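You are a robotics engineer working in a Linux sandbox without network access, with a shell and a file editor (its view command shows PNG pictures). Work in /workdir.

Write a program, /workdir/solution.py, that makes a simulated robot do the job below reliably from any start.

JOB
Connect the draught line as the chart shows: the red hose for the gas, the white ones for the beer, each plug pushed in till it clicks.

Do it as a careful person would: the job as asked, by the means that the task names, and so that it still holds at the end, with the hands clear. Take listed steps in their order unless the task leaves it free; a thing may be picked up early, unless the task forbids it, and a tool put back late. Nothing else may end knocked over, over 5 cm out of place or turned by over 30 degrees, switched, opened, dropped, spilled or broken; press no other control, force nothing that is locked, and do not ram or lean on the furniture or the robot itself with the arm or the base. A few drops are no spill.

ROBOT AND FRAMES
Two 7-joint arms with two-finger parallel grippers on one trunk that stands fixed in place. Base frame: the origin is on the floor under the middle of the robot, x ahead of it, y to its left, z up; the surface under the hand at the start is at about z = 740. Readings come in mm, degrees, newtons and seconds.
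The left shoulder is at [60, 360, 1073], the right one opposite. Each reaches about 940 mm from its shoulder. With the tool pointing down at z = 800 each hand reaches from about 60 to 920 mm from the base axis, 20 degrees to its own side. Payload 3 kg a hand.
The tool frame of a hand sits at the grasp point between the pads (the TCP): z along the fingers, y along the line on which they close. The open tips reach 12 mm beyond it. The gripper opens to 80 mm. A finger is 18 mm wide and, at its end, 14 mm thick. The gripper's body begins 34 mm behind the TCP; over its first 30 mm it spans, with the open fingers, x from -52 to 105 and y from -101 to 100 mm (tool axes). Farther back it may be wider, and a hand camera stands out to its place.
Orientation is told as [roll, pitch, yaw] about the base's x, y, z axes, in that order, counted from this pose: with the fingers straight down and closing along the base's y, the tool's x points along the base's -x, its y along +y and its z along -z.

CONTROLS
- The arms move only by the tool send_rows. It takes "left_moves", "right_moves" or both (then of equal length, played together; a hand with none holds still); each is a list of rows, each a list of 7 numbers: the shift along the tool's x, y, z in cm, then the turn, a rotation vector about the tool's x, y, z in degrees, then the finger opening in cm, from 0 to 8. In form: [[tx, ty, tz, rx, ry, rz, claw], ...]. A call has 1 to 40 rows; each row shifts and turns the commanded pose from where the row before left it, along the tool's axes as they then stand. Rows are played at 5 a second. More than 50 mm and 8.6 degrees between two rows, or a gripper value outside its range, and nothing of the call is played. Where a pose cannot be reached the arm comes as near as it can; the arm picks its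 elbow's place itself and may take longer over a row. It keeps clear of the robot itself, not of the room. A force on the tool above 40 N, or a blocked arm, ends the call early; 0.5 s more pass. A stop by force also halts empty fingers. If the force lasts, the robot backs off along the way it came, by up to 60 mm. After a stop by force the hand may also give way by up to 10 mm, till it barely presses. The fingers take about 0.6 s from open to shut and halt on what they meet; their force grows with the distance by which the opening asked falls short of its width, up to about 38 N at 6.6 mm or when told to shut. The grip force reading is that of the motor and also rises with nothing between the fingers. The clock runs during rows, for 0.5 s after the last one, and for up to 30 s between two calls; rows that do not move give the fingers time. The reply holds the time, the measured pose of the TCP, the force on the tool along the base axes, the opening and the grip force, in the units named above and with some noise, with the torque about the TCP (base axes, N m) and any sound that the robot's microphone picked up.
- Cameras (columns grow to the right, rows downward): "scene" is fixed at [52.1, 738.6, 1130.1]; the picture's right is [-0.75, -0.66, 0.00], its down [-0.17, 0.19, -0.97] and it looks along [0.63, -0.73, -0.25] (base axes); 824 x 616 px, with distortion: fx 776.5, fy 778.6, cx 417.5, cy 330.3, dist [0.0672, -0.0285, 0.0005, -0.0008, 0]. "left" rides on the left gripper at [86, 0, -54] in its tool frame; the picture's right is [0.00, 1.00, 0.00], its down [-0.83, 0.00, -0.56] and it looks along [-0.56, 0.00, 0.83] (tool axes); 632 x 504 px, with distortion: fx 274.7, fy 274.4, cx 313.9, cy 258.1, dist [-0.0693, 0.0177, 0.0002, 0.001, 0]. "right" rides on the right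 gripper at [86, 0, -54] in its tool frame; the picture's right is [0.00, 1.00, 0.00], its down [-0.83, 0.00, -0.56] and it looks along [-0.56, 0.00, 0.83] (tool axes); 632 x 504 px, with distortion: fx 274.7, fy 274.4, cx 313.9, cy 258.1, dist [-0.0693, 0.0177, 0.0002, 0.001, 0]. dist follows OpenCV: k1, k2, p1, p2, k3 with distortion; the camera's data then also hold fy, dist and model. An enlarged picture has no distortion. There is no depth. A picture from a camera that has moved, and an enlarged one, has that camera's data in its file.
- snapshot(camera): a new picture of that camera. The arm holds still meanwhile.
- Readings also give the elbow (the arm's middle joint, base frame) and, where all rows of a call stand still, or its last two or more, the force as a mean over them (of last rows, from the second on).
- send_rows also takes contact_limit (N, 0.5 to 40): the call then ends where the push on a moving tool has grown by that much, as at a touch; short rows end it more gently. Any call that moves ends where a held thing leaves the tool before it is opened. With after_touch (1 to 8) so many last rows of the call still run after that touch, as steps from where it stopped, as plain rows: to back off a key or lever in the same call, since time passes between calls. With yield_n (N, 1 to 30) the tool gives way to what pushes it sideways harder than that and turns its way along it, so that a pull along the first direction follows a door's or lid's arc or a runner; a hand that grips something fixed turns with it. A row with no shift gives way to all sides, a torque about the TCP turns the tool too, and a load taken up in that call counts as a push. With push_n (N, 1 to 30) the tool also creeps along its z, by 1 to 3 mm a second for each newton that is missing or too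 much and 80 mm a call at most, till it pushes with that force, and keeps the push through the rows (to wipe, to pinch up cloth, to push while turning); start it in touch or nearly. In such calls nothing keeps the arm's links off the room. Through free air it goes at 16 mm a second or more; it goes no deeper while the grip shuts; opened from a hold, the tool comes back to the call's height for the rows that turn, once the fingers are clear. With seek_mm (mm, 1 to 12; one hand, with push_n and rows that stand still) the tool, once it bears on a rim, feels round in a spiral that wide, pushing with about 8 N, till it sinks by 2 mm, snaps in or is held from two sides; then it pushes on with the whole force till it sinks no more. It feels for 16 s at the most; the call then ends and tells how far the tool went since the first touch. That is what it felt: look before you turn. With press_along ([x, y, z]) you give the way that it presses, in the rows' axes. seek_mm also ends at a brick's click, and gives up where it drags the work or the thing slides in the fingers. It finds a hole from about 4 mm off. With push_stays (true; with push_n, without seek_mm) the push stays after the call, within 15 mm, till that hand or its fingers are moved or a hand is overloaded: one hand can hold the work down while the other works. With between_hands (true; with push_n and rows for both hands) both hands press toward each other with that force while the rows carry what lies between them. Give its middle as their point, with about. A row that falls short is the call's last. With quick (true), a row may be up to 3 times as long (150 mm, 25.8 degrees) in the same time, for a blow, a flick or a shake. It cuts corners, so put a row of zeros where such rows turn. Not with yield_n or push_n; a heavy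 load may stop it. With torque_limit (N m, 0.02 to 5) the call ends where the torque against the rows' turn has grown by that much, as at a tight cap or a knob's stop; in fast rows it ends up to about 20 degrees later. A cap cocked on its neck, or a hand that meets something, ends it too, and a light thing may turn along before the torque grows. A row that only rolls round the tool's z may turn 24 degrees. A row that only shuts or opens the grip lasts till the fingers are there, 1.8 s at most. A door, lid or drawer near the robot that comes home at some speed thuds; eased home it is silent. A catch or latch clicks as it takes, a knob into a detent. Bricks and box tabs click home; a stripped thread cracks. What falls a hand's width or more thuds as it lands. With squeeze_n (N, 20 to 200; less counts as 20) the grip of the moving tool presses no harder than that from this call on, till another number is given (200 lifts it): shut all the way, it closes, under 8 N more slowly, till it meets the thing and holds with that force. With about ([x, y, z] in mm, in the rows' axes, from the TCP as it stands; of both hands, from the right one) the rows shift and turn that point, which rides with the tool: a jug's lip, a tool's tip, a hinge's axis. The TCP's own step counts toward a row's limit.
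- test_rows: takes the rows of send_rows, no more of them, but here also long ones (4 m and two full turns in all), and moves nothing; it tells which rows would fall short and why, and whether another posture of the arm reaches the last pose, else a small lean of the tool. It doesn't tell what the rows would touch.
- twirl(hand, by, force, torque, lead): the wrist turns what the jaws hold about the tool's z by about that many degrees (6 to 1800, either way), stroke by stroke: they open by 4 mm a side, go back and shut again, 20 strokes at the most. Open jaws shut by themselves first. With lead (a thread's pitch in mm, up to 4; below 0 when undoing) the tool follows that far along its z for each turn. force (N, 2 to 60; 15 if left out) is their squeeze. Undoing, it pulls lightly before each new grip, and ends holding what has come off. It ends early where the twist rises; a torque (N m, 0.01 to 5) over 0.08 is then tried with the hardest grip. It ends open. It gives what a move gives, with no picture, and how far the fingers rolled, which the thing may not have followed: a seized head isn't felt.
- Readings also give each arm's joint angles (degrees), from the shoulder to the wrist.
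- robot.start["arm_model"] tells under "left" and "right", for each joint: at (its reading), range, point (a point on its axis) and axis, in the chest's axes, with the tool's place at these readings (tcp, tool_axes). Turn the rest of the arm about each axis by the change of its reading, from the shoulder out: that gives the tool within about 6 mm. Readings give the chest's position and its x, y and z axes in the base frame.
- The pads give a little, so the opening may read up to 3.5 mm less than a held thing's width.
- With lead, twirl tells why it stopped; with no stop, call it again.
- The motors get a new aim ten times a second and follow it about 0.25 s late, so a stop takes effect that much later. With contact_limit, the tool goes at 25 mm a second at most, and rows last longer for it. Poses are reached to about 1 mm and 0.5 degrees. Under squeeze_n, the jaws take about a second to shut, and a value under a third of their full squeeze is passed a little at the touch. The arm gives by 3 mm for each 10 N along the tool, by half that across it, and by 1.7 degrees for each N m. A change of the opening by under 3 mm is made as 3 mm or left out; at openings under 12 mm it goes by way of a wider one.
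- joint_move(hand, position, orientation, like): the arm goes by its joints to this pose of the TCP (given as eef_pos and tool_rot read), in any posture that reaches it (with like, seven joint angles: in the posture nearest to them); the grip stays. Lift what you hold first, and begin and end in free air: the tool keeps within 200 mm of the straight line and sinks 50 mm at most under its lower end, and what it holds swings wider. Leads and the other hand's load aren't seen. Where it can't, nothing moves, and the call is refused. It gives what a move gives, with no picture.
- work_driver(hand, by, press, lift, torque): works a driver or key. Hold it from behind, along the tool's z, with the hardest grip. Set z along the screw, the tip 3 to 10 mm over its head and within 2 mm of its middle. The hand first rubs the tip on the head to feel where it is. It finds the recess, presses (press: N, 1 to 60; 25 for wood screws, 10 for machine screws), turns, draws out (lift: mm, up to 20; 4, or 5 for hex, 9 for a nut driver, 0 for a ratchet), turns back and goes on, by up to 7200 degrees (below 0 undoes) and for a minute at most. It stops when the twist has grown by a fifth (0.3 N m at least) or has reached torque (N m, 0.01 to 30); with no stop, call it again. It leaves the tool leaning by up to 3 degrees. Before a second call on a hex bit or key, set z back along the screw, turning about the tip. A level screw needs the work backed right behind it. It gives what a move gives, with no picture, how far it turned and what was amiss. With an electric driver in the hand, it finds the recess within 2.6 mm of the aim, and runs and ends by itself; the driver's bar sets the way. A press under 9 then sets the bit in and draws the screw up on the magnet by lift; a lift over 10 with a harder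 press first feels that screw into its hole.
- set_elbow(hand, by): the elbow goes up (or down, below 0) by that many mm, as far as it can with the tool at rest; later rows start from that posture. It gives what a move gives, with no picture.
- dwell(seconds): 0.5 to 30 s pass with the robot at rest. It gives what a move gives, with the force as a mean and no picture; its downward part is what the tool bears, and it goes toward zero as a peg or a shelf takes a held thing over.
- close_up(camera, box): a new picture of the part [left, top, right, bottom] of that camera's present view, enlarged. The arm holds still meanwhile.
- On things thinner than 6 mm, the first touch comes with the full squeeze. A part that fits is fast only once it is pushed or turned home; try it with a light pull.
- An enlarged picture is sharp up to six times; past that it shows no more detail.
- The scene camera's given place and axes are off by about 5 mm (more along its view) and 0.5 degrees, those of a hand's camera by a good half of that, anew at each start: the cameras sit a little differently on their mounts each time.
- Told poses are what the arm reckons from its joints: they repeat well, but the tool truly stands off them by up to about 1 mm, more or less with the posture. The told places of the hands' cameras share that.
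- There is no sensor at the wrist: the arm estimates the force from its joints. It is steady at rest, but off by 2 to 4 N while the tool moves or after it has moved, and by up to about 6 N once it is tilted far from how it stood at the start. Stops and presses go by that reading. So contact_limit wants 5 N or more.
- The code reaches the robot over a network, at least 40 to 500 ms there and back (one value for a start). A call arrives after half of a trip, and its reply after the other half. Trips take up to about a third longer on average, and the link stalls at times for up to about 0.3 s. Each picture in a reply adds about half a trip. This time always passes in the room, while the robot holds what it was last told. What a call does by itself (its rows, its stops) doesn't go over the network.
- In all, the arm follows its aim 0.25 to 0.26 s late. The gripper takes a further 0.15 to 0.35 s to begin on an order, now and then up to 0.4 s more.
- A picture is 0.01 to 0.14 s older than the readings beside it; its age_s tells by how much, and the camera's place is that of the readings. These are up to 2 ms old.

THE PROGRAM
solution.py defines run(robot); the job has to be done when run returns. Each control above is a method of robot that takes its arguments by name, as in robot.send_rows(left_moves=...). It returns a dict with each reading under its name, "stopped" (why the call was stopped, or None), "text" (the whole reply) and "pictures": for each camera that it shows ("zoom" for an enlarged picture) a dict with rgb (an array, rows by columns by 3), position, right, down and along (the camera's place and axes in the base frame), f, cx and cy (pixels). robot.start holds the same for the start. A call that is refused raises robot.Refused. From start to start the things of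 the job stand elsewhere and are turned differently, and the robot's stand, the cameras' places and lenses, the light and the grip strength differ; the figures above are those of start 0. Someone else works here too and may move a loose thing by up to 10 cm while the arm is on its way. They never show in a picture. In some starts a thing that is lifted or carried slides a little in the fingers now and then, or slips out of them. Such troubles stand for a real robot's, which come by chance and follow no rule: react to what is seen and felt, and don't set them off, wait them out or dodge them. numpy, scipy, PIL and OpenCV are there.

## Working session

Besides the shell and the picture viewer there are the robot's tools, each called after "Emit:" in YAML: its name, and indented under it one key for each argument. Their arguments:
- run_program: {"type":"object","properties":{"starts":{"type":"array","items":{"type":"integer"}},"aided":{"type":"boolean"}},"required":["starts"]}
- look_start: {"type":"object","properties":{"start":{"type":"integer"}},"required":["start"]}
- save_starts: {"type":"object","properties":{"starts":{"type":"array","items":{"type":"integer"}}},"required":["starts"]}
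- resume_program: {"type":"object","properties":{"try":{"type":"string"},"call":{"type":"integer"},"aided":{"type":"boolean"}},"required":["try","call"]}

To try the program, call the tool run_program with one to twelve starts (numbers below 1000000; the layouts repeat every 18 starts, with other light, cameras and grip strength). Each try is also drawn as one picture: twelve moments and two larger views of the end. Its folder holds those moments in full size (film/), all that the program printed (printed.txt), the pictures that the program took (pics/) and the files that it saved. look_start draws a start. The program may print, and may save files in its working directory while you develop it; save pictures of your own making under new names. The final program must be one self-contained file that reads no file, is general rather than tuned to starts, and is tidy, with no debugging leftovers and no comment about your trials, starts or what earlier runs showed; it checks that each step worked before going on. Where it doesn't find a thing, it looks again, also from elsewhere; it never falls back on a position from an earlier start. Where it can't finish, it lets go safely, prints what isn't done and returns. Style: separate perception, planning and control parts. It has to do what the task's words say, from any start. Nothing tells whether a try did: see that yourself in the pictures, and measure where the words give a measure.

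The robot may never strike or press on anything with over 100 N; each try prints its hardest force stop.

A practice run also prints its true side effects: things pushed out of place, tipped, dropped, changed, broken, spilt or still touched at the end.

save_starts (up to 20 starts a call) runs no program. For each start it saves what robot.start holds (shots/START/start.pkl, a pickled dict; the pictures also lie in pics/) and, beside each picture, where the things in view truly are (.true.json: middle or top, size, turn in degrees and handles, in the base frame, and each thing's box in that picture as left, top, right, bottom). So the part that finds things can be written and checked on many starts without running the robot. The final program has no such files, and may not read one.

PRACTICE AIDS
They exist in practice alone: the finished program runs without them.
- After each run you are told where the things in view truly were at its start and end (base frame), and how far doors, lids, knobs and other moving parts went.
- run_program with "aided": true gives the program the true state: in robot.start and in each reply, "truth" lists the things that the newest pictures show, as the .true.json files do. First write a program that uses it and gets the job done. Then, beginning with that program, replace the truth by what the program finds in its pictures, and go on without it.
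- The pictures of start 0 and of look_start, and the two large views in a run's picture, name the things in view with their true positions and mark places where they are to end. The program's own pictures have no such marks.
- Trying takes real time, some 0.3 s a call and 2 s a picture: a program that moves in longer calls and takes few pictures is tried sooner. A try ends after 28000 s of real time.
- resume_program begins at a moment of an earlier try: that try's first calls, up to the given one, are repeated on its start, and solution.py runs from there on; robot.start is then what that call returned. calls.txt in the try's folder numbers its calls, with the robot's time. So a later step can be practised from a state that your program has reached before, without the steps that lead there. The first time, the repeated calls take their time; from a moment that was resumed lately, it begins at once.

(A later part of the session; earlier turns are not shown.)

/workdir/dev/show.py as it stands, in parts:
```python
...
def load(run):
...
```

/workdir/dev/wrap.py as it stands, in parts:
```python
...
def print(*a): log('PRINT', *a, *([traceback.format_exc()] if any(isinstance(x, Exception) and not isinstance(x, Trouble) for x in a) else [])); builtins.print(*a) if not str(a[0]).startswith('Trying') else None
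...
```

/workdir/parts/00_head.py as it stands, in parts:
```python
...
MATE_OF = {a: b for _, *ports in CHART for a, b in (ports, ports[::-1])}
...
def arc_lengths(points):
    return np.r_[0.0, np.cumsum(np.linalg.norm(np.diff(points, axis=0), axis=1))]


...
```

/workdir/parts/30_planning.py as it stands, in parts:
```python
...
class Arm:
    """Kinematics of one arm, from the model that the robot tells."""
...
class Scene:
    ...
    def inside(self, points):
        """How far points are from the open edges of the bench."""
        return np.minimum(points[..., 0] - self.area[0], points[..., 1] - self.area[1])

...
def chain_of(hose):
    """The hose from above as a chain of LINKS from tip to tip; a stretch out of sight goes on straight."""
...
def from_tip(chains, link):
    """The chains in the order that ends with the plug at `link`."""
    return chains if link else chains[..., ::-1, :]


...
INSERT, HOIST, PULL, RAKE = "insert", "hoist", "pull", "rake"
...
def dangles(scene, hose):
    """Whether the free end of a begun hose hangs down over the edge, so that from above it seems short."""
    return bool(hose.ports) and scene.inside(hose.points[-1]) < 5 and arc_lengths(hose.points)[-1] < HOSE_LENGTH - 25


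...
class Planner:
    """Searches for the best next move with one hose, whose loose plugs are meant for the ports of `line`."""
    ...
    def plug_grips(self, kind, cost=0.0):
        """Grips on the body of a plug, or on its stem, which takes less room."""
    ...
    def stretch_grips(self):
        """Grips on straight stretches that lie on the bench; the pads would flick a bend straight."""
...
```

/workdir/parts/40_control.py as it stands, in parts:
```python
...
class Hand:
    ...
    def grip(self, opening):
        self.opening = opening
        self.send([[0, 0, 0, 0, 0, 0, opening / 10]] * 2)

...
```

View /workdir/view/m.png

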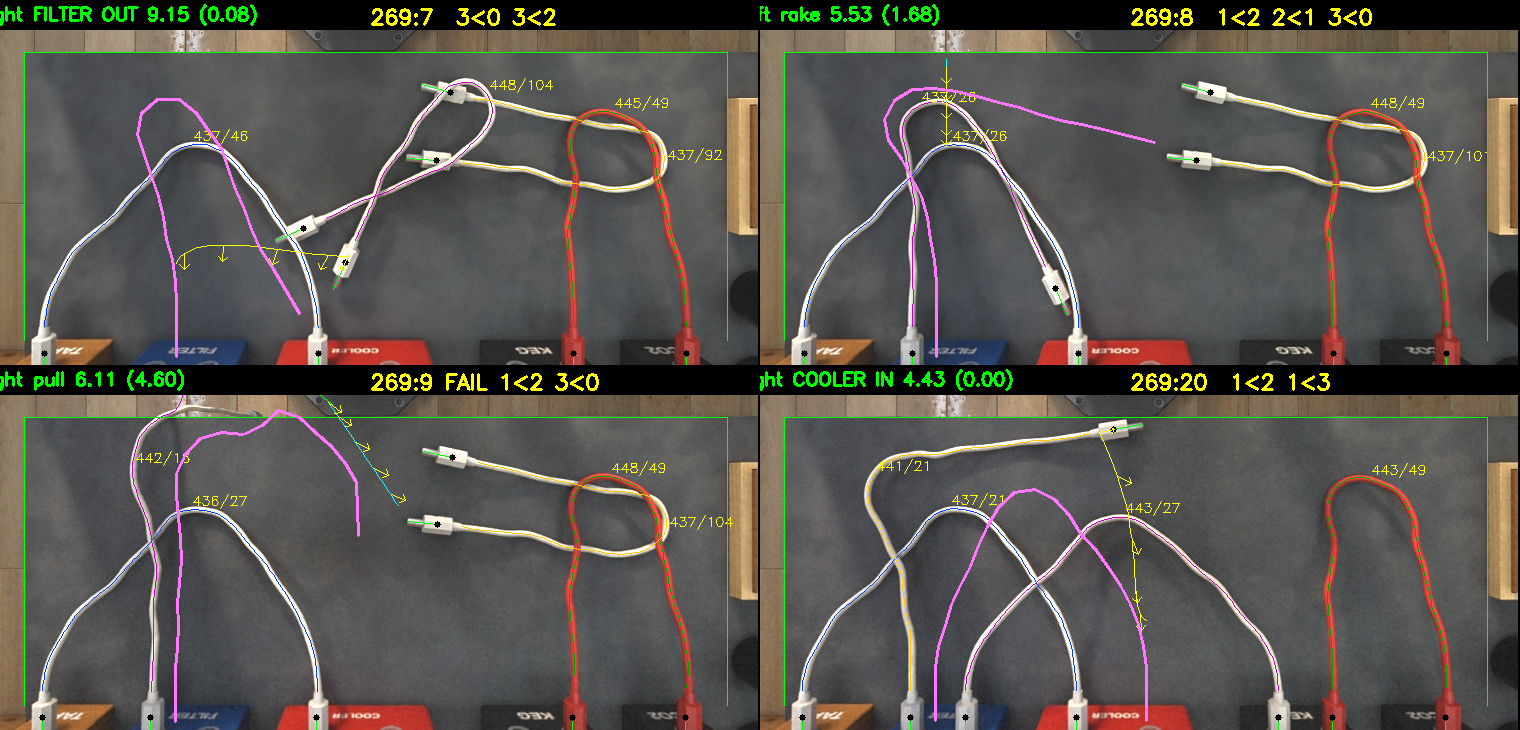

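```bash
cd /workdir && export OMP_NUM_THREADS=1 && cat > dev/t72.py <<'E'
import sys;part=int(sys.argv[1]);sys.argv=['x'];exec(open('/workdir/dev/plan.py').read())
import glob
for f in sorted(glob.glob('runs/07[0-7]*/rec.pkl'))[part::2]:
    st,O=load(f[:-8]);arms={s:Arm(st,s) for s in('left','right')}
    for k,(o,n) in enumerate(zip(O,O[1:])):
        m=o['move']
        if not(m and o.get('ok') and m.grip.kind==INSERT and not m.hose.ports): continue
        sc=o['scene'];line=(m.grip.port,MATE_OF[m.grip.port])
        P=Planner(sc,m.hose,line,arms,[],None)
        if not len(P.fixed): continue
        leg=from_tip(m.outcome,m.grip.link)[::-1] if False else (m.outcome if m.grip.link==0 else m.outcome[::-1])
        g=P.to_fixed(leg[13:]).max()
        if g>70: continue
        H=[h for h in n['scene'].hoses if h.ports==[m.grip.port]]
        if not H: continue
        Q=Planner(n['scene'],H[0],line,arms,[],None)
        best=min([g_.cost for g_ in itertools.chain(Q.plug_grips(PULL),Q.stretch_grips())]+[99])
        print(f[5:-8],k,m.grip.port,'pred gap %d real gap %d best grip %.1f'%(g,Q.to_fixed(Q.chain[13:]).max(),best),flush=True)
E
(python dev/t72.py 0 > view/l0.txt & python dev/t72.py 1 > view/l1.txt; wait); cat view/l0.txt view/l1.txt | sort -k7 -n | sort -t' ' -k7,7n; python - <<'E'
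import sys;sys.argv=['x'];exec(open('/workdir/dev/plan.py').read())
st,O=load('runs/077_start269')
for k in range(9,21):
    s=O[k]['scene'];h=[h for h in s.hoses if h.ports==['FILTER OUT']][0];print(k,int(s.inside(h.points[-1])),int(arc_lengths(h.points)[-1]),h.ends[1] is not None,dangles(s,h))
st,O=load('runs/076_start238');s=O[1]['scene'];h=[h for h in s.hoses if h.ports==['FILTER OUT']][0];print(s.inside(chain_of(h)).round(),s.inside(O[0]['move'].outcome).round())
E
```

```text
072_start222 17 FILTER IN pred gap 28 real gap 34 best grip 0.6
077_start269 7 FILTER OUT pred gap 42 real gap 30 best grip 34.9
077_start258 19 FILTER IN pred gap 43 real gap 48 best grip 0.0
072_start228 11 FILTER IN pred gap 50 real gap 51 best grip 0.0
070_start192 12 FILTER IN pred gap 51 real gap 60 best grip 0.0
077_start265 8 FILTER OUT pred gap 52 real gap 49 best grip 0.3
072_start229 13 FILTER IN pred gap 56 real gap 51 best grip 30.8
075_start256 23 COOLER IN pred gap 57 real gap 60 best grip 0.3
072_start230 8 COOLER OUT pred gap 58 real gap 58 best grip 0.4
072_start231 5 FILTER OUT pred gap 58 real gap 60 best grip 0.2
071_start215 12 FILTER IN pred gap 59 real gap 60 best grip 0.1
070_start183 12 KEG BEER pred gap 60 real gap 60 best grip 0.0
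070_start183 14 FILTER OUT pred gap 60 real gap 60 best grip 0.0
070_start183 8 TAP IN pred gap 60 real gap 60 best grip 0.1
070_start184 11 CO2 OUT pred gap 60 real gap 60 best grip 0.1
070_start184 13 KEG BEER pred gap 60 real gap 60 best grip 0.0
070_start184 5 FILTER OUT pred gap 60 real gap 60 best grip 0.0
070_start185 14 KEG BEER pred gap 60 real gap 60 best grip 0.3
070_start185 18 COOLER IN pred gap 60 real gap 60 best grip 0.3
070_start185 8 TAP IN pred gap 60 real gap 60 best grip 0.0
070_start186 12 FILTER IN pred gap 60 real gap 39 best grip 0.0
070_start186 16 FILTER OUT pred gap 60 real gap 60 best grip 0.0
070_start186 7 CO2 OUT pred gap 60 real gap 60 best grip 0.1
070_start187 12 KEG BEER pred gap 60 real gap 60 best grip 0.0
070_start187 6 FILTER OUT pred gap 60 real gap 60 best grip 0.1
070_start187 8 CO2 OUT pred gap 60 real gap 60 best grip 0.3
070_start188 13 FILTER IN pred gap 60 real gap 60 best grip 0.1
070_start188 6 TAP IN pred gap 60 real gap 60 best grip 0.1
070_start188 8 FILTER OUT pred gap 60 real gap 60 best grip 0.3
070_start189 11 FILTER OUT pred gap 60 real gap 60 best grip 0.0
070_start189 5 COOLER OUT pred gap 60 real gap 60 best grip 0.0
070_start189 7 KEG BEER pred gap 60 real gap 60 best grip 0.2
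070_start190 13 KEG BEER pred gap 60 real gap 60 best grip 0.0
070_start190 6 TAP IN pred gap 60 real gap 60 best grip 0.1
070_start190 9 FILTER OUT pred gap 60 real gap 40 best grip 0.5
070_start191 13 KEG BEER pred gap 60 real gap 60 best grip 0.0
070_start191 5 CO2 OUT pred gap 60 real gap 60 best grip 0.0
070_start191 8 FILTER OUT pred gap 60 real gap 60 best grip 0.3
070_start192 3 FILTER OUT pred gap 60 real gap 60 best grip 0.0
070_start192 8 CO2 OUT pred gap 60 real gap 60 best grip 0.1
070_start193 12 FILTER IN pred gap 60 real gap 60 best grip 0.4
070_start193 5 TAP IN pred gap 60 real gap 60 best grip 0.0
070_start193 8 COOLER IN pred gap 60 real gap 60 best grip 0.1
070_start197 18 KEG BEER pred gap 60 real gap 60 best grip 0.3
070_start197 6 COOLER IN pred gap 60 real gap 60 best grip 0.0
070_start197 9 TAP IN pred gap 60 real gap 60 best grip 0.3
071_start194 10 FILTER OUT pred gap 60 real gap 60 best grip 0.3
071_start194 13 KEG BEER pred gap 60 real gap 60 best grip 0.0
071_start194 7 TAP IN pred gap 60 real gap 60 best grip 0.1
071_start195 13 CO2 OUT pred gap 60 real gap 60 best grip 0.0
071_start195 15 FILTER IN pred gap 60 real gap 60 best grip 0.0
071_start195 7 FILTER OUT pred gap 60 real gap 60 best grip 0.0
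071_start196 11 KEG BEER pred gap 60 real gap 60 best grip 0.3
071_start196 5 FILTER OUT pred gap 60 real gap 60 best grip 0.0
071_start196 9 CO2 OUT pred gap 60 real gap 60 best grip 0.1
071_start198 4 TAP IN pred gap 60 real gap 60 best grip 0.0
071_start198 7 FILTER OUT pred gap 60 real gap 60 best grip 0.0
071_start198 9 KEG BEER pred gap 60 real gap 60 best grip 0.0
071_start199 13 CO2 OUT pred gap 60 real gap 60 best grip 0.0
071_start199 4 FILTER OUT pred gap 60 real gap 60 best grip 0.0
071_start199 9 FILTER IN pred gap 60 real gap 60 best grip 0.3
071_start200 11 FILTER OUT pred gap 60 real gap 60 best grip 0.0
071_start200 13 KEG BEER pred gap 60 real gap 60 best grip 0.3
071_start200 7 COOLER OUT pred gap 60 real gap 60 best grip 0.3
071_start202 10 FILTER OUT pred gap 60 real gap 60 best grip 0.0
071_start202 12 KEG BEER pred gap 60 real gap 60 best grip 0.0
071_start202 8 TAP IN pred gap 60 real gap 60 best grip 0.0
071_start203 12 FILTER OUT pred gap 60 real gap 60 best grip 0.0
071_start203 15 KEG BEER pred gap 60 real gap 60 best grip 0.0
071_start203 9 COOLER OUT pred gap 60 real gap 60 best grip 0.2
071_start208 12 KEG BEER pred gap 60 real gap 60 best grip 0.0
071_start208 4 COOLER OUT pred gap 60 real gap 60 best grip 0.1
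071_start208 6 COOLER IN pred gap 60 real gap 60 best grip 0.3
071_start209 5 FILTER OUT pred gap 60 real gap 60 best grip 0.3
071_start209 9 CO2 OUT pred gap 60 real gap 60 best grip 0.0
071_start214 11 KEG BEER pred gap 60 real gap 60 best grip 0.3
071_start214 5 FILTER OUT pred gap 60 real gap 60 best grip 0.0
071_start214 9 CO2 OUT pred gap 60 real gap 60 best grip 0.3
071_start215 10 FILTER OUT pred gap 60 real gap 60 best grip 0.0
071_start215 8 TAP IN pred gap 60 real gap 60 best grip 0.0
072_start222 15 CO2 OUT pred gap 60 real gap 60 best grip 0.1
072_start222 7 FILTER OUT pred gap 60 real gap 60 best grip 0.0
072_start223 11 FILTER IN pred gap 60 real gap 60 best grip 0.2
072_start223 6 FILTER OUT pred gap 60 real gap 60 best grip 0.0
072_start223 8 CO2 OUT pred gap 60 real gap 60 best grip 0.3
072_start224 11 FILTER OUT pred gap 60 real gap 60 best grip 0.3
072_start224 16 FILTER IN pred gap 60 real gap 60 best grip 0.0
072_start224 8 TAP IN pred gap 60 real gap 60 best grip 0.1
072_start225 10 FILTER OUT pred gap 60 real gap 60 best grip 0.4
072_start225 12 KEG BEER pred gap 60 real gap 60 best grip 0.3
072_start225 6 COOLER OUT pred gap 60 real gap 60 best grip 0.0
072_start226 11 KEG BEER pred gap 60 real gap 60 best grip 0.0
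072_start226 4 COOLER OUT pred gap 60 real gap 60 best grip 0.1
072_start226 7 FILTER OUT pred gap 60 real gap 60 best grip 0.3
072_start227 18 KEG BEER pred gap 60 real gap 60 best grip 0.3
072_start227 5 CO2 OUT pred gap 60 real gap 60 best grip 0.0
072_start227 8 FILTER OUT pred gap 60 real gap 60 best grip 0.1
072_start228 3 FILTER OUT pred gap 60 real gap 60 best grip 0.0
072_start228 7 CO2 OUT pred gap 60 real gap 60 best grip 0.1
072_start229 10 FILTER OUT pred gap 60 real gap 60 best grip 0.0
072_start229 7 TAP IN pred gap 60 real gap 60 best grip 0.1
072_start230 12 CO2 OUT pred gap 60 real gap 60 best grip 0.1
072_start230 15 FILTER IN pred gap 60 real gap 60 best grip 0.0
072_start231 11 CO2 OUT pred gap 60 real gap 60 best grip 0.0
072_start231 8 KEG BEER pred gap 60 real gap 60 best grip 0.0
072_start232 11 KEG BEER pred gap 60 real gap 60 best grip 0.0
072_start232 5 COOLER IN pred gap 60 real gap 60 best grip 0.0
072_start232 9 CO2 OUT pred gap 60 real gap 60 best grip 0.3
072_start233 13 FILTER OUT pred gap 60 real gap 60 best grip 0.3
072_start233 17 KEG BEER pred gap 60 real gap 60 best grip 0.0
072_start233 9 COOLER OUT pred gap 60 real gap 60 best grip 0.0
075_start238 11 KEG BEER pred gap 60 real gap 60 best grip 0.0
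075_start238 5 FILTER OUT pred gap 60 real gap 60 best grip 0.0
075_start238 9 CO2 OUT pred gap 60 real gap 60 best grip 0.0
075_start256 12 KEG BEER pred gap 60 real gap 60 best grip 0.0
075_start256 8 TAP IN pred gap 60 real gap 60 best grip 0.1
076_start238 4 CO2 OUT pred gap 60 real gap 60 best grip 0.0
076_start238 6 KEG BEER pred gap 60 real gap 60 best grip 0.0
077_start254 11 FILTER OUT pred gap 60 real gap 60 best grip 0.0
077_start254 13 KEG BEER pred gap 60 real gap 60 best grip 0.0
077_start254 8 TAP IN pred gap 60 real gap 60 best grip 0.1
077_start255 12 FILTER OUT pred gap 60 real gap 53 best grip 0.0
077_start255 6 COOLER OUT pred gap 60 real gap 60 best grip 0.2
077_start255 8 KEG BEER pred gap 60 real gap 60 best grip 0.0
077_start257 10 FILTER OUT pred gap 60 real gap 60 best grip 0.0
077_start257 14 KEG BEER pred gap 60 real gap 60 best grip 0.1
077_start257 7 TAP IN pred gap 60 real gap 60 best grip 0.0
077_start258 16 CO2 OUT pred gap 60 real gap 60 best grip 0.0
077_start258 5 FILTER OUT pred gap 60 real gap 60 best grip 0.0
077_start260 11 KEG BEER pred gap 60 real gap 60 best grip 0.0
077_start260 6 TAP IN pred gap 60 real gap 60 best grip 0.1
077_start260 8 FILTER OUT pred gap 60 real gap 60 best grip 0.0
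077_start262 12 FILTER IN pred gap 60 real gap 59 best grip 30.8
077_start262 4 COOLER OUT pred gap 60 real gap 60 best grip 0.1
077_start262 9 COOLER IN pred gap 60 real gap 60 best grip 0.0
077_start263 11 CO2 OUT pred gap 60 real gap 60 best grip 0.1
077_start263 21 KEG BEER pred gap 60 real gap 60 best grip 0.1
077_start263 8 FILTER OUT pred gap 60 real gap 60 best grip 0.0
077_start265 12 FILTER IN pred gap 60 real gap 60 best grip 0.1
077_start265 5 COOLER OUT pred gap 60 real gap 60 best grip 0.1
077_start266 12 FILTER IN pred gap 60 real gap 60 best grip 0.2
077_start266 15 CO2 OUT pred gap 60 real gap 60 best grip 1.2
077_start266 6 FILTER OUT pred gap 60 real gap 60 best grip 0.3
077_start267 10 CO2 OUT pred gap 60 real gap 60 best grip 0.0
077_start267 4 COOLER IN pred gap 60 real gap 60 best grip 0.2
077_start267 7 KEG BEER pred gap 60 real gap 60 best grip 0.0
077_start269 11 KEG BEER pred gap 60 real gap 60 best grip 0.0
077_start269 5 TAP IN pred gap 60 real gap 60 best grip 0.0
077_start274 11 KEG BEER pred gap 60 real gap 60 best grip 0.0
077_start274 6 FILTER OUT pred gap 60 real gap 60 best grip 0.0
077_start274 9 CO2 OUT pred gap 60 real gap 60 best grip 0.0
9 -45 442 True False
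10 -46 438 True False
11 -45 434 True False
12 -3 279 False True
13 -44 438 True False
14 -3 280 False True
15 -45 458 True False
16 -46 450 True False
17 -44 454 True False
18 -46 493 True False
19 -3 311 False True
20 16 441 True False
[153. 153. 151. 147. 140. 133. 124. 111.  98.  84.  76.  56.  41.  37.  37.  38.  42.  45.  48.  51.  53.  53.  57.] [152. 152. 152. 150. 145. 142. 137. 123. 103.  85.  63.  46.  39.  42.  50.  59.  72.  83.  94. 106. 117. 128. 155.]
```

```bash
cd /workdir && ls parts old && grep -n "def second_cost" -A45 parts/30_planning.py
```

```text
old:
final_candidate_1.py
final_candidate_2.py
parts_v1
parts_v10
parts_v11
parts_v12
parts_v12b
parts_v13
parts_v13b
parts_v14
parts_v15
parts_v16
parts_v2
parts_v3
parts_v4
parts_v5
parts_v6
parts_v7_neck
parts_v8
parts_v9

parts:
00_head.py
20_perception.py
30_planning.py
40_control.py
50_job.py
741:    def second_cost(self, grips, chains):
742-        """Cost of getting at the other plug once the first is in."""
743-        cost = np.zeros(len(grips))
744-        for link, port in {(grip.link, grip.port) for grip in grips}:
745-            rows = [k for k, grip in enumerate(grips) if (grip.link, grip.port) == (link, port)]
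746-            best = self.plug_cost(chains[rows], PLUG_LINKS[link == 0], MATE_OF[port], True)
747-            to_face = self.scene.face_x - chains[rows, 0 if link else -1, 0]
748-            cost[rows] = np.minimum(best, 2.2 + 0.2 * best) + 2.0 * ramp(to_face, 60, 10)
749-        return cost
750-
751-    def goal_cost(self, chains):
752-        """Cost of plugging in a hose that is left like that."""
753-        if self.seated:
754-            return self.plug_cost(chains, *self.loose, *self.ports, True)
755-        costs = []
756-        for link, port in itertools.product(self.loose, self.ports):
757-            poses, socket = plug_poses(chains, link), self.scene.sockets[port]
758-            toward_mate = np.sign(self.scene.sockets[MATE_OF[port]][1] - socket[1])
759-            later = self.plug_cost(chains, PLUG_LINKS[link == 0], MATE_OF[port], True)
760-            off = poses - [socket[0] - 130, socket[1] + 50 * toward_mate, 0.0]
761-            costs.append(self.plug_cost(chains, link, port, False) + 0.3 * np.minimum(later, BLOCKED)
762-                         + np.linalg.norm(off / [150, 150, 100], axis=1))
763-        return np.min(costs, axis=0) + 0.3 * self.overlap(chains)
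764-
765-    def overlap(self, chains):
766-        """Cost of leaving the hose on a loose one."""
767-        near = [ramp(distance(BALL_SHARES @ chains), 22, 6) for distance in self.movable.values()]
768-        return sum(0.8 * n.max(axis=1) + 0.03 * n.sum(axis=1) for n in near)
769-
770-    def outlook(self, grips, chains):
771-        """Cost of going on from where each move leaves the hose."""
772-        kind = grips[0].kind
773-        if kind == INSERT and self.seated:
774-            return 0.0
775-        cost = self.peril(chains) * (1.0 if kind == HOIST else 0.5) + 2 * BLOCKED * ramp(self_gap(chains), 24, 4)
776-        if kind == INSERT:
777-            return cost + self.second_cost(grips, chains) + self.covered(self.chain) * self.covered(chains)
778-        if kind == HOIST:
779-            return cost + self.goal_cost(chains)
780-        direct = self.goal_cost(chains) + self.covered(chains)
781-        return cost + (direct if self.seated else np.minimum(direct, 1.5 + self.hoist_cost(chains)))
782-
783-    # The search
784-
785-    def judge(self, trials, springiness):
786-        """The cost of each (grip, controls) and the chain that it leaves."""
```

```bash
cd /workdir && grep -n "def hand_cost" -A50 parts/30_planning.py; grep -n "def dangles" -A25 parts/*.py; grep -n "def edge_cost" -A8 parts/*.py; grep -n "def to_fixed" -A10 parts/*.py
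```

```text
710:    def hand_cost(self, grips, places, axes, yaws):
711-        """Cost of the hand's own way: its length, its room and the strain on the arm."""
712-        kind = grips[0].kind
713-        cost = (np.linalg.norm(np.diff(places, axis=1), axis=2) / 1500 + np.abs(np.diff(yaws)) / 800).sum(axis=1)
714-        for side, arm in self.arms.items():
715-            rows = [k for k, grip in enumerate(grips) if grip.side == side]
716-            cost[rows] += 0.5 * strain_cost(arm.strain(places[rows], axes[rows], yaws[rows]).max(axis=1))
717-        places, axes, yaws = places[:, 1::2], axes[:, 1::2], yaws[:, 1::2]
718-        gaps = self.scene.firm_gap(places, axes)
719-        cost += 0.5 * ramp(gaps, 20, 4).mean(axis=1) + BARRED * (gaps.min(axis=1) < 3)
720-        if kind == INSERT:
721-            tips = places[..., 0] + np.array([[PLUG_TIP + grip.back] for grip in grips]) * heading(yaws)[..., 0]
722-            return cost + 2.0 * ramp(tips[:, 3:].max(axis=1), self.scene.face_x - RUN_UP + 3, self.scene.face_x - 15)
723-        fingers = (finger_box(max(grip.opening for grip in grips)),)
724-        cost += shortfall(gap_to_balls(fingers, places, axes, self.fixed).min(axis=1), 8, -2, BARRED)
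725-        if kind == RAKE:
726-            return cost + 0.6 * ramp(gap_to_balls((CAMERA_BOX,), places, axes, self.others).min(axis=1), 3, -5)
727-        ends, tilts = np.c_[places[:, -1, :2], yaws[:, -1]], np.array([grip.tilt for grip in grips])
728-        return cost + self.room_cost(ends, tilts, PLUG_OPENING, np.zeros((0, 4)))
729-
730-    # How it can go on
731-
732-    def plug_cost(self, chains, link, port, second):
733-        """Least cost of taking up a plug from where the model puts it, which is only roughly right."""
734-        return np.min([costs for _, _, costs in self.plug_options(chains, link, port, second, spare=20.0)], axis=0)
735-
736-    def hoist_cost(self, chains):
737-        return BLOCKED * self.covered(chains) + np.min(
738-            [self.room_cost(plug_poses(chains, link), 0.0, PLUG_OPENING, chain_balls(chains, link), spare=30.0)
739-             for link in self.loose], axis=0)
740-
741-    def second_cost(self, grips, chains):
742-        """Cost of getting at the other plug once the first is in."""
743-        cost = np.zeros(len(grips))
744-        for link, port in {(grip.link, grip.port) for grip in grips}:
745-            rows = [k for k, grip in enumerate(grips) if (grip.link, grip.port) == (link, port)]
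746-            best = self.plug_cost(chains[rows], PLUG_LINKS[link == 0], MATE_OF[port], True)
747-            to_face = self.scene.face_x - chains[rows, 0 if link else -1, 0]
748-            cost[rows] = np.minimum(best, 2.2 + 0.2 * best) + 2.0 * ramp(to_face, 60, 10)
749-        return cost
750-
751-    def goal_cost(self, chains):
752-        """Cost of plugging in a hose that is left like that."""
753-        if self.seated:
754-            return self.plug_cost(chains, *self.loose, *self.ports, True)
755-        costs = []
756-        for link, port in itertools.product(self.loose, self.ports):
757-            poses, socket = plug_poses(chains, link), self.scene.sockets[port]
758-            toward_mate = np.sign(self.scene.sockets[MATE_OF[port]][1] - socket[1])
759-            later = self.plug_cost(chains, PLUG_LINKS[link == 0], MATE_OF[port], True)
760-            off = poses - [socket[0] - 130, socket[1] + 50 * toward_mate, 0.0]
parts/30_planning.py:427:def dangles(scene, hose):
parts/30_planning.py-428-    """Whether the free end of a begun hose hangs down over the edge, so that from above it seems short."""
parts/30_planning.py-429-    return bool(hose.ports) and scene.inside(hose.points[-1]) < 5 and arc_lengths(hose.points)[-1] < HOSE_LENGTH - 25
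parts/30_planning.py-430-
parts/30_planning.py-431-
parts/30_planning.py-432-def fencing(scene, line, chains):
parts/30_planning.py-433-    """Cost of the hoses `chains` being fenced in once the two ports of `line` are joined.
parts/30_planning.py-434-
parts/30_planning.py-435-    It is the higher the nearer they lie to the appliances, where they are hard to get out.
parts/30_planning.py-436-    """
parts/30_planning.py-437-    first, second = (scene.sockets[port][:2] for port in line)
parts/30_planning.py-438-    half = np.array([0.0, abs(first[1] - second[1]) / 2 + 20])
parts/30_planning.py-439-    half[0] = 40 + np.sqrt(max((HOSE_LENGTH / 2) ** 2 - half[1] ** 2, 1.0))
parts/30_planning.py-440-    within = ramp(np.linalg.norm((chains - (first + second) / 2) / half, axis=-1), 1.1, 0.8)
parts/30_planning.py-441-    within *= 1 + 2 * ramp(scene.face_x - chains[..., 0], 170, 70)
parts/30_planning.py-442-    return 6.0 * within.mean(axis=-1) + 3.0 * (within[..., 1] + within[..., -2])
parts/30_planning.py-443-
parts/30_planning.py-444-
parts/30_planning.py-445-class Planner:
parts/30_planning.py-446-    """Searches for the best next move with one hose, whose loose plugs are meant for the ports of `line`."""
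parts/30_planning.py-447-
parts/30_planning.py-448-    def __init__(self, scene, hose, line, arms, failed, random):
parts/30_planning.py-449-        self.scene, self.hose, self.line = scene, hose, line
parts/30_planning.py-450-        self.arms, self.failed, self.random = arms, failed, random
parts/30_planning.py-451-        self.chain = chain_of(hose)
parts/30_planning.py-452-        self.loose = [link for link, end in zip(PLUG_LINKS, hose.ends) if not (end and end.port)]
parts/30_planning.py:413:def edge_cost(inside):
parts/30_planning.py-414-    """Cost of a plug that lies so far from the edge of the bench."""
parts/30_planning.py-415-    return 1.5 * ramp(inside, 50, 10) ** 2 + BLOCKED * ramp(inside, 12, -5) + np.maximum(-inside, 0) / 40
parts/30_planning.py-416-
parts/30_planning.py-417-
parts/30_planning.py-418-def strain_cost(strain):
parts/30_planning.py-419-    return 0.8 * np.minimum(strain, 1) ** 2 + (strain > 1) * (BLOCKED + 0.5 * strain)
parts/30_planning.py-420-
parts/30_planning.py-421-
```

```bash
cd /workdir && sed -n 445,710p parts/30_planning.py
```

```text
class Planner:
    """Searches for the best next move with one hose, whose loose plugs are meant for the ports of `line`."""

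    def __init__(self, scene, hose, line, arms, failed, random):
        self.scene, self.hose, self.line = scene, hose, line
        self.arms, self.failed, self.random = arms, failed, random
        self.chain = chain_of(hose)
        self.loose = [link for link, end in zip(PLUG_LINKS, hose.ends) if not (end and end.port)]
        self.seated = [link for link in PLUG_LINKS if link not in self.loose]
        self.plug_nodes = np.isin(np.arange(len(STATIONS)), [link + k for link in self.loose for k in (0, 1)])
        self.ports = [port for port in line if port not in scene.taken and self.leaves_room(port)]
        self.linked = [other for other in hose.beneath if hose in other.beneath and not other.ports]
        self.crossed = self_gap(self.chain) < 10
        balls = {other: hose_balls(other) for other in scene.hoses if other is not hose}
        self.others = np.concatenate([np.c_[scene.strays, np.full(len(scene.strays), HOSE_RADIUS)], *balls.values()])
        self.fixed = np.concatenate([np.zeros((0, 4))] + [balls[other] for other in balls if len(other.ports) == 2])
        self.movable = {other: plan_view(balls[other]) for other in balls if len(other.ports) < 2}
        hanging = self.others[:, 2] > BENCH_Z + 20
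        self.to_lying, self.to_hanging = plan_view(self.others[~hanging]), plan_view(self.others[hanging])
        shadows = self.others[hanging] * [1, 1, 0, 1] + [0, 0, BENCH_Z + HOSE_RADIUS, 0]
        self.others = np.r_[self.others, shadows]       # the fingers come from above
        self.to_fixed, self.to_upper = plan_view(self.fixed), plan_view(*(balls[other] for other in hose.beneath))

    def leaves_room(self, port):
        """Whether the hand has room at a socket, and still has at the others once it is taken."""
        after = replace(self.scene, taken=self.scene.taken + (port,))
        return roll_for(self.scene, port) is not None and all(
            roll_for(after, other) is not None or roll_for(self.scene, other) is None
            for other in COLOUR_OF if other not in after.taken)

    def covered(self, chains):
        """Whether (0 to 1) what lies on the hose now would still lie on it."""
        return ramp(self.to_upper(BALL_SHARES @ chains).min(axis=-1), 20, 8)

    # Where to take hold

    def room_cost(self, starts, tilt, opening, own, spare=0.0):
        """Cost of setting the open hand down at (x, y, yaw); `own` are balls of the hose itself.

        For a place that is only foreseen, `spare` asks for more room, and nothing is barred yet.
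        """
        places, axes = floor_poses(starts, tilt)
        fingers = (finger_box(opening),)
        price, slope = (BLOCKED, 0.05) if spare else (BARRED, 0.8)
        return (shortfall(self.scene.firm_gap(places, axes), 10 + spare, 3, price)
                + shortfall(gap_to_balls(fingers, places, axes, self.fixed), 8, 1, price)
                + shortfall(gap_to_balls(fingers, places, axes, self.others), 5 + spare, 0, slope=slope)
                + shortfall(gap_to_balls(fingers, places, axes, own), 4 + spare / 2, 0, slope=slope)
                + 0.6 * ramp(gap_to_balls((CAMERA_BOX,), places, axes, self.others), 3, -5)
                + shortfall(self.scene.inside(places), 10, -5))

    def pinned_cost(self, link):
        """Cost of lifting the hose at a link where its other half lies across it."""
        end = self.hose.ends[link > len(LINKS) / 2]
        if not (end and end.pinned and self.crossed):
            return 0.0
        return 4.5 if self.seated and link in PLUG_LINKS else 2.0

    def reach_cost(self, side, starts, tilt):
        arm = self.arms[side]
        across = ramp(arm.sign * starts[..., 1], 120, 320)
        above = arm.strain(starts * [1, 1, 0] + HOVER_Z * Z, hand_axes(starts[..., 2]), starts[..., 2])
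        return (strain_cost(arm.strain(*floor_poses(starts, tilt), starts[..., 2])) + across
                + 2 * BLOCKED * ramp(above, 1.1, 1.3))

    def plug_options(self, chains, link, port, second, spare=0.0):
        """(side, start poses, costs) of taking the plug at `link` of each chain to `port`.

        The hose is to run from socket to socket without a loop: for the first plug it has to bend toward
        the other socket and not be turned far, and the `second` has to turn the way that makes it bend so.
        """
        tilt, back = plug_hold(port)
        yaws = link_yaws(from_tip(chains, link))
        bend = yaws[:, -1] - yaws[:, 0]
        wanted_bend = np.copysign(180.0, self.scene.sockets[MATE_OF[port]][1] - self.scene.sockets[port][1])
        poses = plug_poses(chains, link, back)
        axis = poses[:, None] + np.arange(-25, 36, 12)[:, None] * heading(poses[:, 2:])
        cost = (self.room_cost(poses, tilt, PLUG_OPENING, chain_balls(chains, link), spare)
                + ramp(self.to_lying(axis).min(axis=1), 12 + spare / 2, 6)
                + 2 * BLOCKED * (bend * wanted_bend < 0) * (not second))
        at_socket = socket_pose(self.scene.sockets[port], port, 0.0, HOME)
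        for side, arm in self.arms.items():
            starts = np.c_[poses[:, :2], arm.within_range(poses[:, 2])]
            looped = second and np.abs(starts[:, 2] - (bend - wanted_bend)) > 180
            wound = 0.0 if second else ramp(np.abs(starts[:, 2]), 110, 160)
            yield side, starts, (cost + BLOCKED * (looped + 2 * wound) + self.reach_cost(side, starts, tilt)
                                 + strain_cost(arm.strain(*at_socket, 0.0)))

    def insert_grips(self):
        for link, port in itertools.product(self.loose, self.ports):
            if self.hose.ends[link > 0]:
                tilt, back = plug_hold(port)
                risk = self.pinned_cost(link) + BLOCKED * overhang(self.scene, self.chain)
                for side, starts, costs in self.plug_options(self.chain[None], link, port, bool(self.seated)):
                    yield Grip(INSERT, side, starts[0], PLUG_OPENING, costs[0] + risk, tilt, link, back, port,
                               roll_for(self.scene, port))

    def grips_at(self, kind, link, pose, opening, cost, tilt=0.0, back=0.0):
        cost += self.pinned_cost(link) + self.room_cost(pose[None], tilt, opening, chain_balls(self.chain, link))[0]
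        for side, arm in self.arms.items():
            start = np.r_[pose[:2], arm.within_range(pose[2])]
            yield Grip(kind, side, start, opening, cost + self.reach_cost(side, start, tilt), tilt, link, back)

    def plug_grips(self, kind, cost=0.0):
        """Grips on the body of a plug, or on its stem, which takes less room."""
        ways = [(0, 25.0, 6.0, PLUG_OPENING, 0.12)]
        for flip in (0, 180):
            ways += [(flip, 0.0, 0.0, PLUG_OPENING, 0.0), (flip, 0.0, 5.0 - PLUG_TIP, STEM_OPENING, 0.6)]
        for link, (flip, tilt, back, opening, extra) in itertools.product(self.loose, ways):
            if self.hose.ends[link > 0]:
                pose = plug_poses(self.chain, link, back) + [0, 0, flip]
                yield from self.grips_at(kind, link, pose, opening, cost + extra, tilt, back)

    def stretch_grips(self):
        """Grips on straight stretches that lie on the bench; the pads would flick a bend straight."""
        yaws = link_yaws(self.chain)
        for link, flip in itertools.product(range(1, len(LINKS) - 1), (0, 180)):
            bend = np.abs(np.diff(yaws[link - 1:link + 2])).sum()
            if bend < 38 and all(abs(STATIONS[link] - STATIONS[max(seat, 1)]) > DROOP for seat in self.seated):
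                pose = np.r_[self.chain[link:link + 2].mean(axis=0), yaws[link] + flip]
                yield from self.grips_at(PULL, link, pose, HOSE_OPENING, 0.3 + 1.5 * ramp(bend, 22, 38))

    def rake_grips(self, within):
        """Places for the fingers just behind a stretch that lies `within` so much of the appliances."""
        near = self.chain[self.chain[:, 0] > self.scene.face_x - within]
        starts = np.reshape([[x + gap, y, 0.0] for x, y in near for gap in (17, 22, 27)], (-1, 3))
        for tilt, opening in itertools.product((0.0, 14.0, 28.0), RAKE_OPENINGS) if len(near) else ():
            room = 0.3 + tilt / 100 + self.room_cost(starts, tilt, opening, chain_balls(self.chain))
            for side in self.arms:
                for start, cost in zip(starts, room + self.reach_cost(side, starts, tilt)):
                    yield Grip(RAKE, side, start, opening, cost, tilt)

    # What the hose does

    def simulate(self, grips, places, yaws, springiness):
        """Play moves of one kind on the model: the path, then the push into the socket or the letting go.

        Returns the chain after each step, how fully its nodes lie on the bench then, and by how much
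        the hose is too short for each move.
        """
        kind, ending = grips[0].kind, np.arange(1, 6)[:, None] / 5
        starts = np.array([grip.start for grip in grips])
        places = np.concatenate([places, places[:, -1:] + ending * X * (RUN_UP + HOME) * (kind == INSERT)], axis=1)
        places = np.swapaxes(places, 0, 1)[:, :, None]
        yaws = np.pad(yaws, ((0, 0), (0, len(ending))), "edge").T[..., None]
        pinned = np.zeros((len(places), len(grips), len(STATIONS)), bool)
        targets = np.tile(self.chain, pinned.shape[:2] + (1, 1))
        walls = np.maximum([self.scene.face_x - 4, self.scene.area[2] - 3], targets)
        lying = np.ones(pinned.shape)
        offsets = self.chain - starts[:, None, :2]
        engaged = np.s_[:] if kind == INSERT else np.s_[:-len(ending)]
        if kind == RAKE:
            half = np.array([[grip.opening / 2 + FINGER_THICKNESS] for grip in grips])
            raked = (offsets[..., 0] < 0) & (np.abs(offsets[..., 1]) < half)
            walls[engaged, ..., 0] = np.where(raked, places[..., 0] - FINGER_HALF_WIDTH - 5, walls[..., 0])[engaged]
        else:
            links = np.array([[grip.link] for grip in grips])
            pinned[engaged] = np.abs(np.arange(len(STATIONS)) - links - 0.5) < 1
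            ahead = (offsets * heading(starts[:, 2:])[..., :2]).sum(axis=2)
            targets = np.where(pinned[..., None], (places + ahead[..., None] * heading(yaws))[..., :2], targets)
            from_hand = np.maximum(STATIONS[links] - STATIONS, STATIONS - STATIONS[links + 1])
            lying[engaged] = ramp(from_hand / LIFT[kind] ** 0.3, 40, 60)
        for link in self.seated:
            pinned[..., link:link + 2] = True
            lying *= ramp(np.abs(STATIONS - STATIONS[max(link, 1)]), 150, 300)
        history = slide(self.chain, (lying + 0.01) * FRICTION, pinned, targets, walls, STIFFNESS * springiness)
        return history, lying, (np.linalg.norm(history - targets, axis=3) * pinned)[4:].max(axis=(0, 2))

    def peril(self, chains):
        """Cost of the hose's lying near an edge or near the things at the side."""
        left, inside = self.scene.area[2], self.scene.inside(chains)
        return (edge_cost(inside[..., self.plug_nodes].min(axis=-1)) + np.maximum(-inside, 0).sum(axis=-1) / 150
                + 0.7 * ramp(chains[..., self.plug_nodes, 1].max(axis=-1), left - 40, left - 5)
                + 0.3 * ramp(chains[..., 1].max(axis=-1), left - 20, left - 3))

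    def shove_cost(self, history, lying):
        """Cost of running into other hoses; a loose one is shoved along, maybe toward an edge."""
        steps, firmness = np.diff(history, axis=0), np.where(self.plug_nodes, 1.0, 0.6)
        touching = (self.to_lying(history[1:]) < 12) & (lying > 0.3)
        hooking = (self.to_fixed(history[1:]) < 14) * lying * self.plug_nodes
        per_mm = touching * np.where(self.plug_nodes, 0.006, 0.0003) + 0.025 * hooking
        cost = (np.linalg.norm(steps, axis=3) * per_mm).sum(axis=(0, 2))
        for other, distance in self.movable.items():
            gaps = distance(history)
            meets = (gaps[1:] < np.minimum(gaps[:-1], 12)) & (lying > 0.3) & (self.plug_nodes | (gaps[0].min() > 8))
            ways = np.take_along_axis(steps, meets.argmax(axis=0)[None, ..., None], axis=0)[0]
            ways /= np.linalg.norm(ways, axis=2, keepdims=True) + 1e-6
            pushes = (steps * ways).sum(axis=3) * np.logical_or.accumulate(meets) * lying * firmness
            shoves = ways * pushes.cumsum(axis=0).max(axis=0)[..., None]
            shove = shoves[np.arange(len(shoves)), np.linalg.norm(shoves, axis=2).argmax(axis=1)]
            ends = np.array([end.centre[:2] for end in other.ends if end])
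            before, after = (edge_cost(self.scene.inside(ends + by).min(axis=-1) - 20) for by in (0, shove[:, None]))
            cost += np.linalg.norm(shove, axis=1) / 120 + np.maximum(after - before, 0)
        return cost

    def tangle_cost(self, grips, history, lying):
        """Cost of a plug's running into the other half of its own hose, which the model lets it pass."""
        cost = 0.0
        for link in self.loose:
            far = np.abs(BALL_STATIONS - STATIONS[link]) > STATIONS[-1] / 2
            middles = plug_poses(history, link)[..., None, :2]
            gaps = np.linalg.norm(BALL_SHARES[far] @ history - middles, axis=3) - BALL_RADII[far]
            down = np.minimum(lying[..., link:link + 2].max(axis=2, keepdims=True), lying @ BALL_SHARES[far].T) > 0.3
            down |= np.array([[self.pinned_cost(grip.link) > 0] for grip in grips if grip.kind != RAKE] or False)
            nearer = min(gaps[0].min(), PLUG_RADIUS) - np.where(down, gaps[1:], np.inf).min(axis=(0, 2))
            cost = np.maximum(cost, ramp(nearer, 2, 7))
        return cost * (2.5 * BLOCKED if self.crossed else 1.0)

    def dragged(self, grips, places, yaws, springiness):
        """The chains that moves along the bench leave, and the cost of what the hose does on the way."""
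        history, lying, too_short = self.simulate(grips, places, yaws, springiness)
        history = np.r_[np.broadcast_to(self.chain, history[:1].shape), history]
        peril, bends = self.peril(history), np.abs(np.diff(link_yaws(history[::4])))
        cost = (peril.max(axis=0) - peril[0] + self.shove_cost(history, lying) + 2 * BLOCKED * ramp(too_short, 2, 6)
                + BLOCKED * ramp(bends.max(axis=(0, 2)), 55, 100) ** 2
                + 2.0 * self.covered(self.chain) * ramp(self.to_upper(places).min(axis=1), 25, 8))
        cost += 3 * BLOCKED * len(self.linked) + self.tangle_cost(grips, history, lying)
        if grips[0].kind == PULL:       # a hose that is wound round the fingers would be lifted with them
            at_hand = np.abs(np.arange(len(LINKS) - 1) + 0.5 - [[grip.link] for grip in grips]) < 2
            cost += 1.5 * ramp((bends[STEPS // 4] * at_hand).sum(axis=1), 80, 140)
        return history[-1], cost

    def fling_cost(self, plug):
        """Cost of what hoisting by a plug does to the loose hoses on top.

        Their bends are drawn toward the hand, and that swings their plugs away from it, maybe off the bench.
        """
        cost = 2.0 * plug.hooks
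        for other in (other for other in self.hose.beneath if not other.ports):
            away = np.mean([end.centre for end in other.ends if end], axis=0) - plug.centre
            cost += edge_cost(self.scene.inside(plug.centre + away * max(230 / np.linalg.norm(away), 1.0)))
        return cost

    def landing_cost(self, chains):
        """Cost of what hoses that are let down as `chains`, from the held plug on, land on or run into."""
        balls = BALL_SHARES @ chains
        touch_down = (BALL_STATIONS < 60) | (BALL_STATIONS > STATIONS[-1] - 110)
        walls = np.minimum(self.scene.face_x - balls[..., 0], self.scene.area[2] - balls[..., 1]).min(axis=1)
        outward = np.linspace(balls[:, 3], balls[:, -4], 12)     # the free plug's way as the hose spreads
        return (BLOCKED * ramp(self.to_lying(balls[:, touch_down]).min(axis=1), 26, 8) + shortfall(walls, 40, 15)
                + 2.0 * ramp(self.to_hanging(balls).min(axis=1), 25, 5)
                + 2 * BLOCKED * ramp(self.to_hanging(outward).min(axis=0), 16, 7)
                + 0.8 * edge_cost(self.scene.inside(outward[-1]) - 40))     # where it stops is not sure

    def drape_cost(self, tips, yaws):
        """Cost of the bend's swinging out over an edge, where it would hang down and draw the plugs after it."""
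        bends = tips - STATIONS[-1] * 0.47 * heading(np.add.outer(np.arange(-40, 41, 20), yaws))[..., :2]
        return 2 * BLOCKED * ramp(self.scene.inside(bends).min(axis=0), -60, -130)

    def hoisted(self, grips, goals, springiness):
        """The chains that hoisting leaves, and the cost of what they stir up or land on."""
        turn = np.diff(link_yaws(self.chain)).sum()
        turns = np.sign([-turn if grip.link else turn for grip in grips]) * (157 - 28 * np.log(springiness))
        yaws = goals[:, 2] + [plug_poses(self.chain, grip.link)[2] - grip.start[2] for grip in grips]
        tips = goals[:, :2] + np.array([[PLUG_TIP + grip.back] for grip in grips]) * heading(yaws)[:, :2]
        chains = laid_down(tips, yaws, turns)
        cost = self.landing_cost(chains)
        if abs(turn) < 100 or None in self.hose.ends:       # it may as well bend the other way
            mirrored = laid_down(tips, yaws, -turns)
            cost = (cost + self.landing_cost(mirrored)) / 2 + self.peril(mirrored)
        cost += self.drape_cost(tips, yaws) + BLOCKED * ramp(np.abs(yaws), 110, 140)
        flings = [end and self.fling_cost(end) for end in self.hose.ends]
        cost += [flings[grip.link > 0] for grip in grips]
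        return np.where([[[grip.link > 0]] for grip in grips], chains[:, ::-1], chains), cost

    def hand_cost(self, grips, places, axes, yaws):
```

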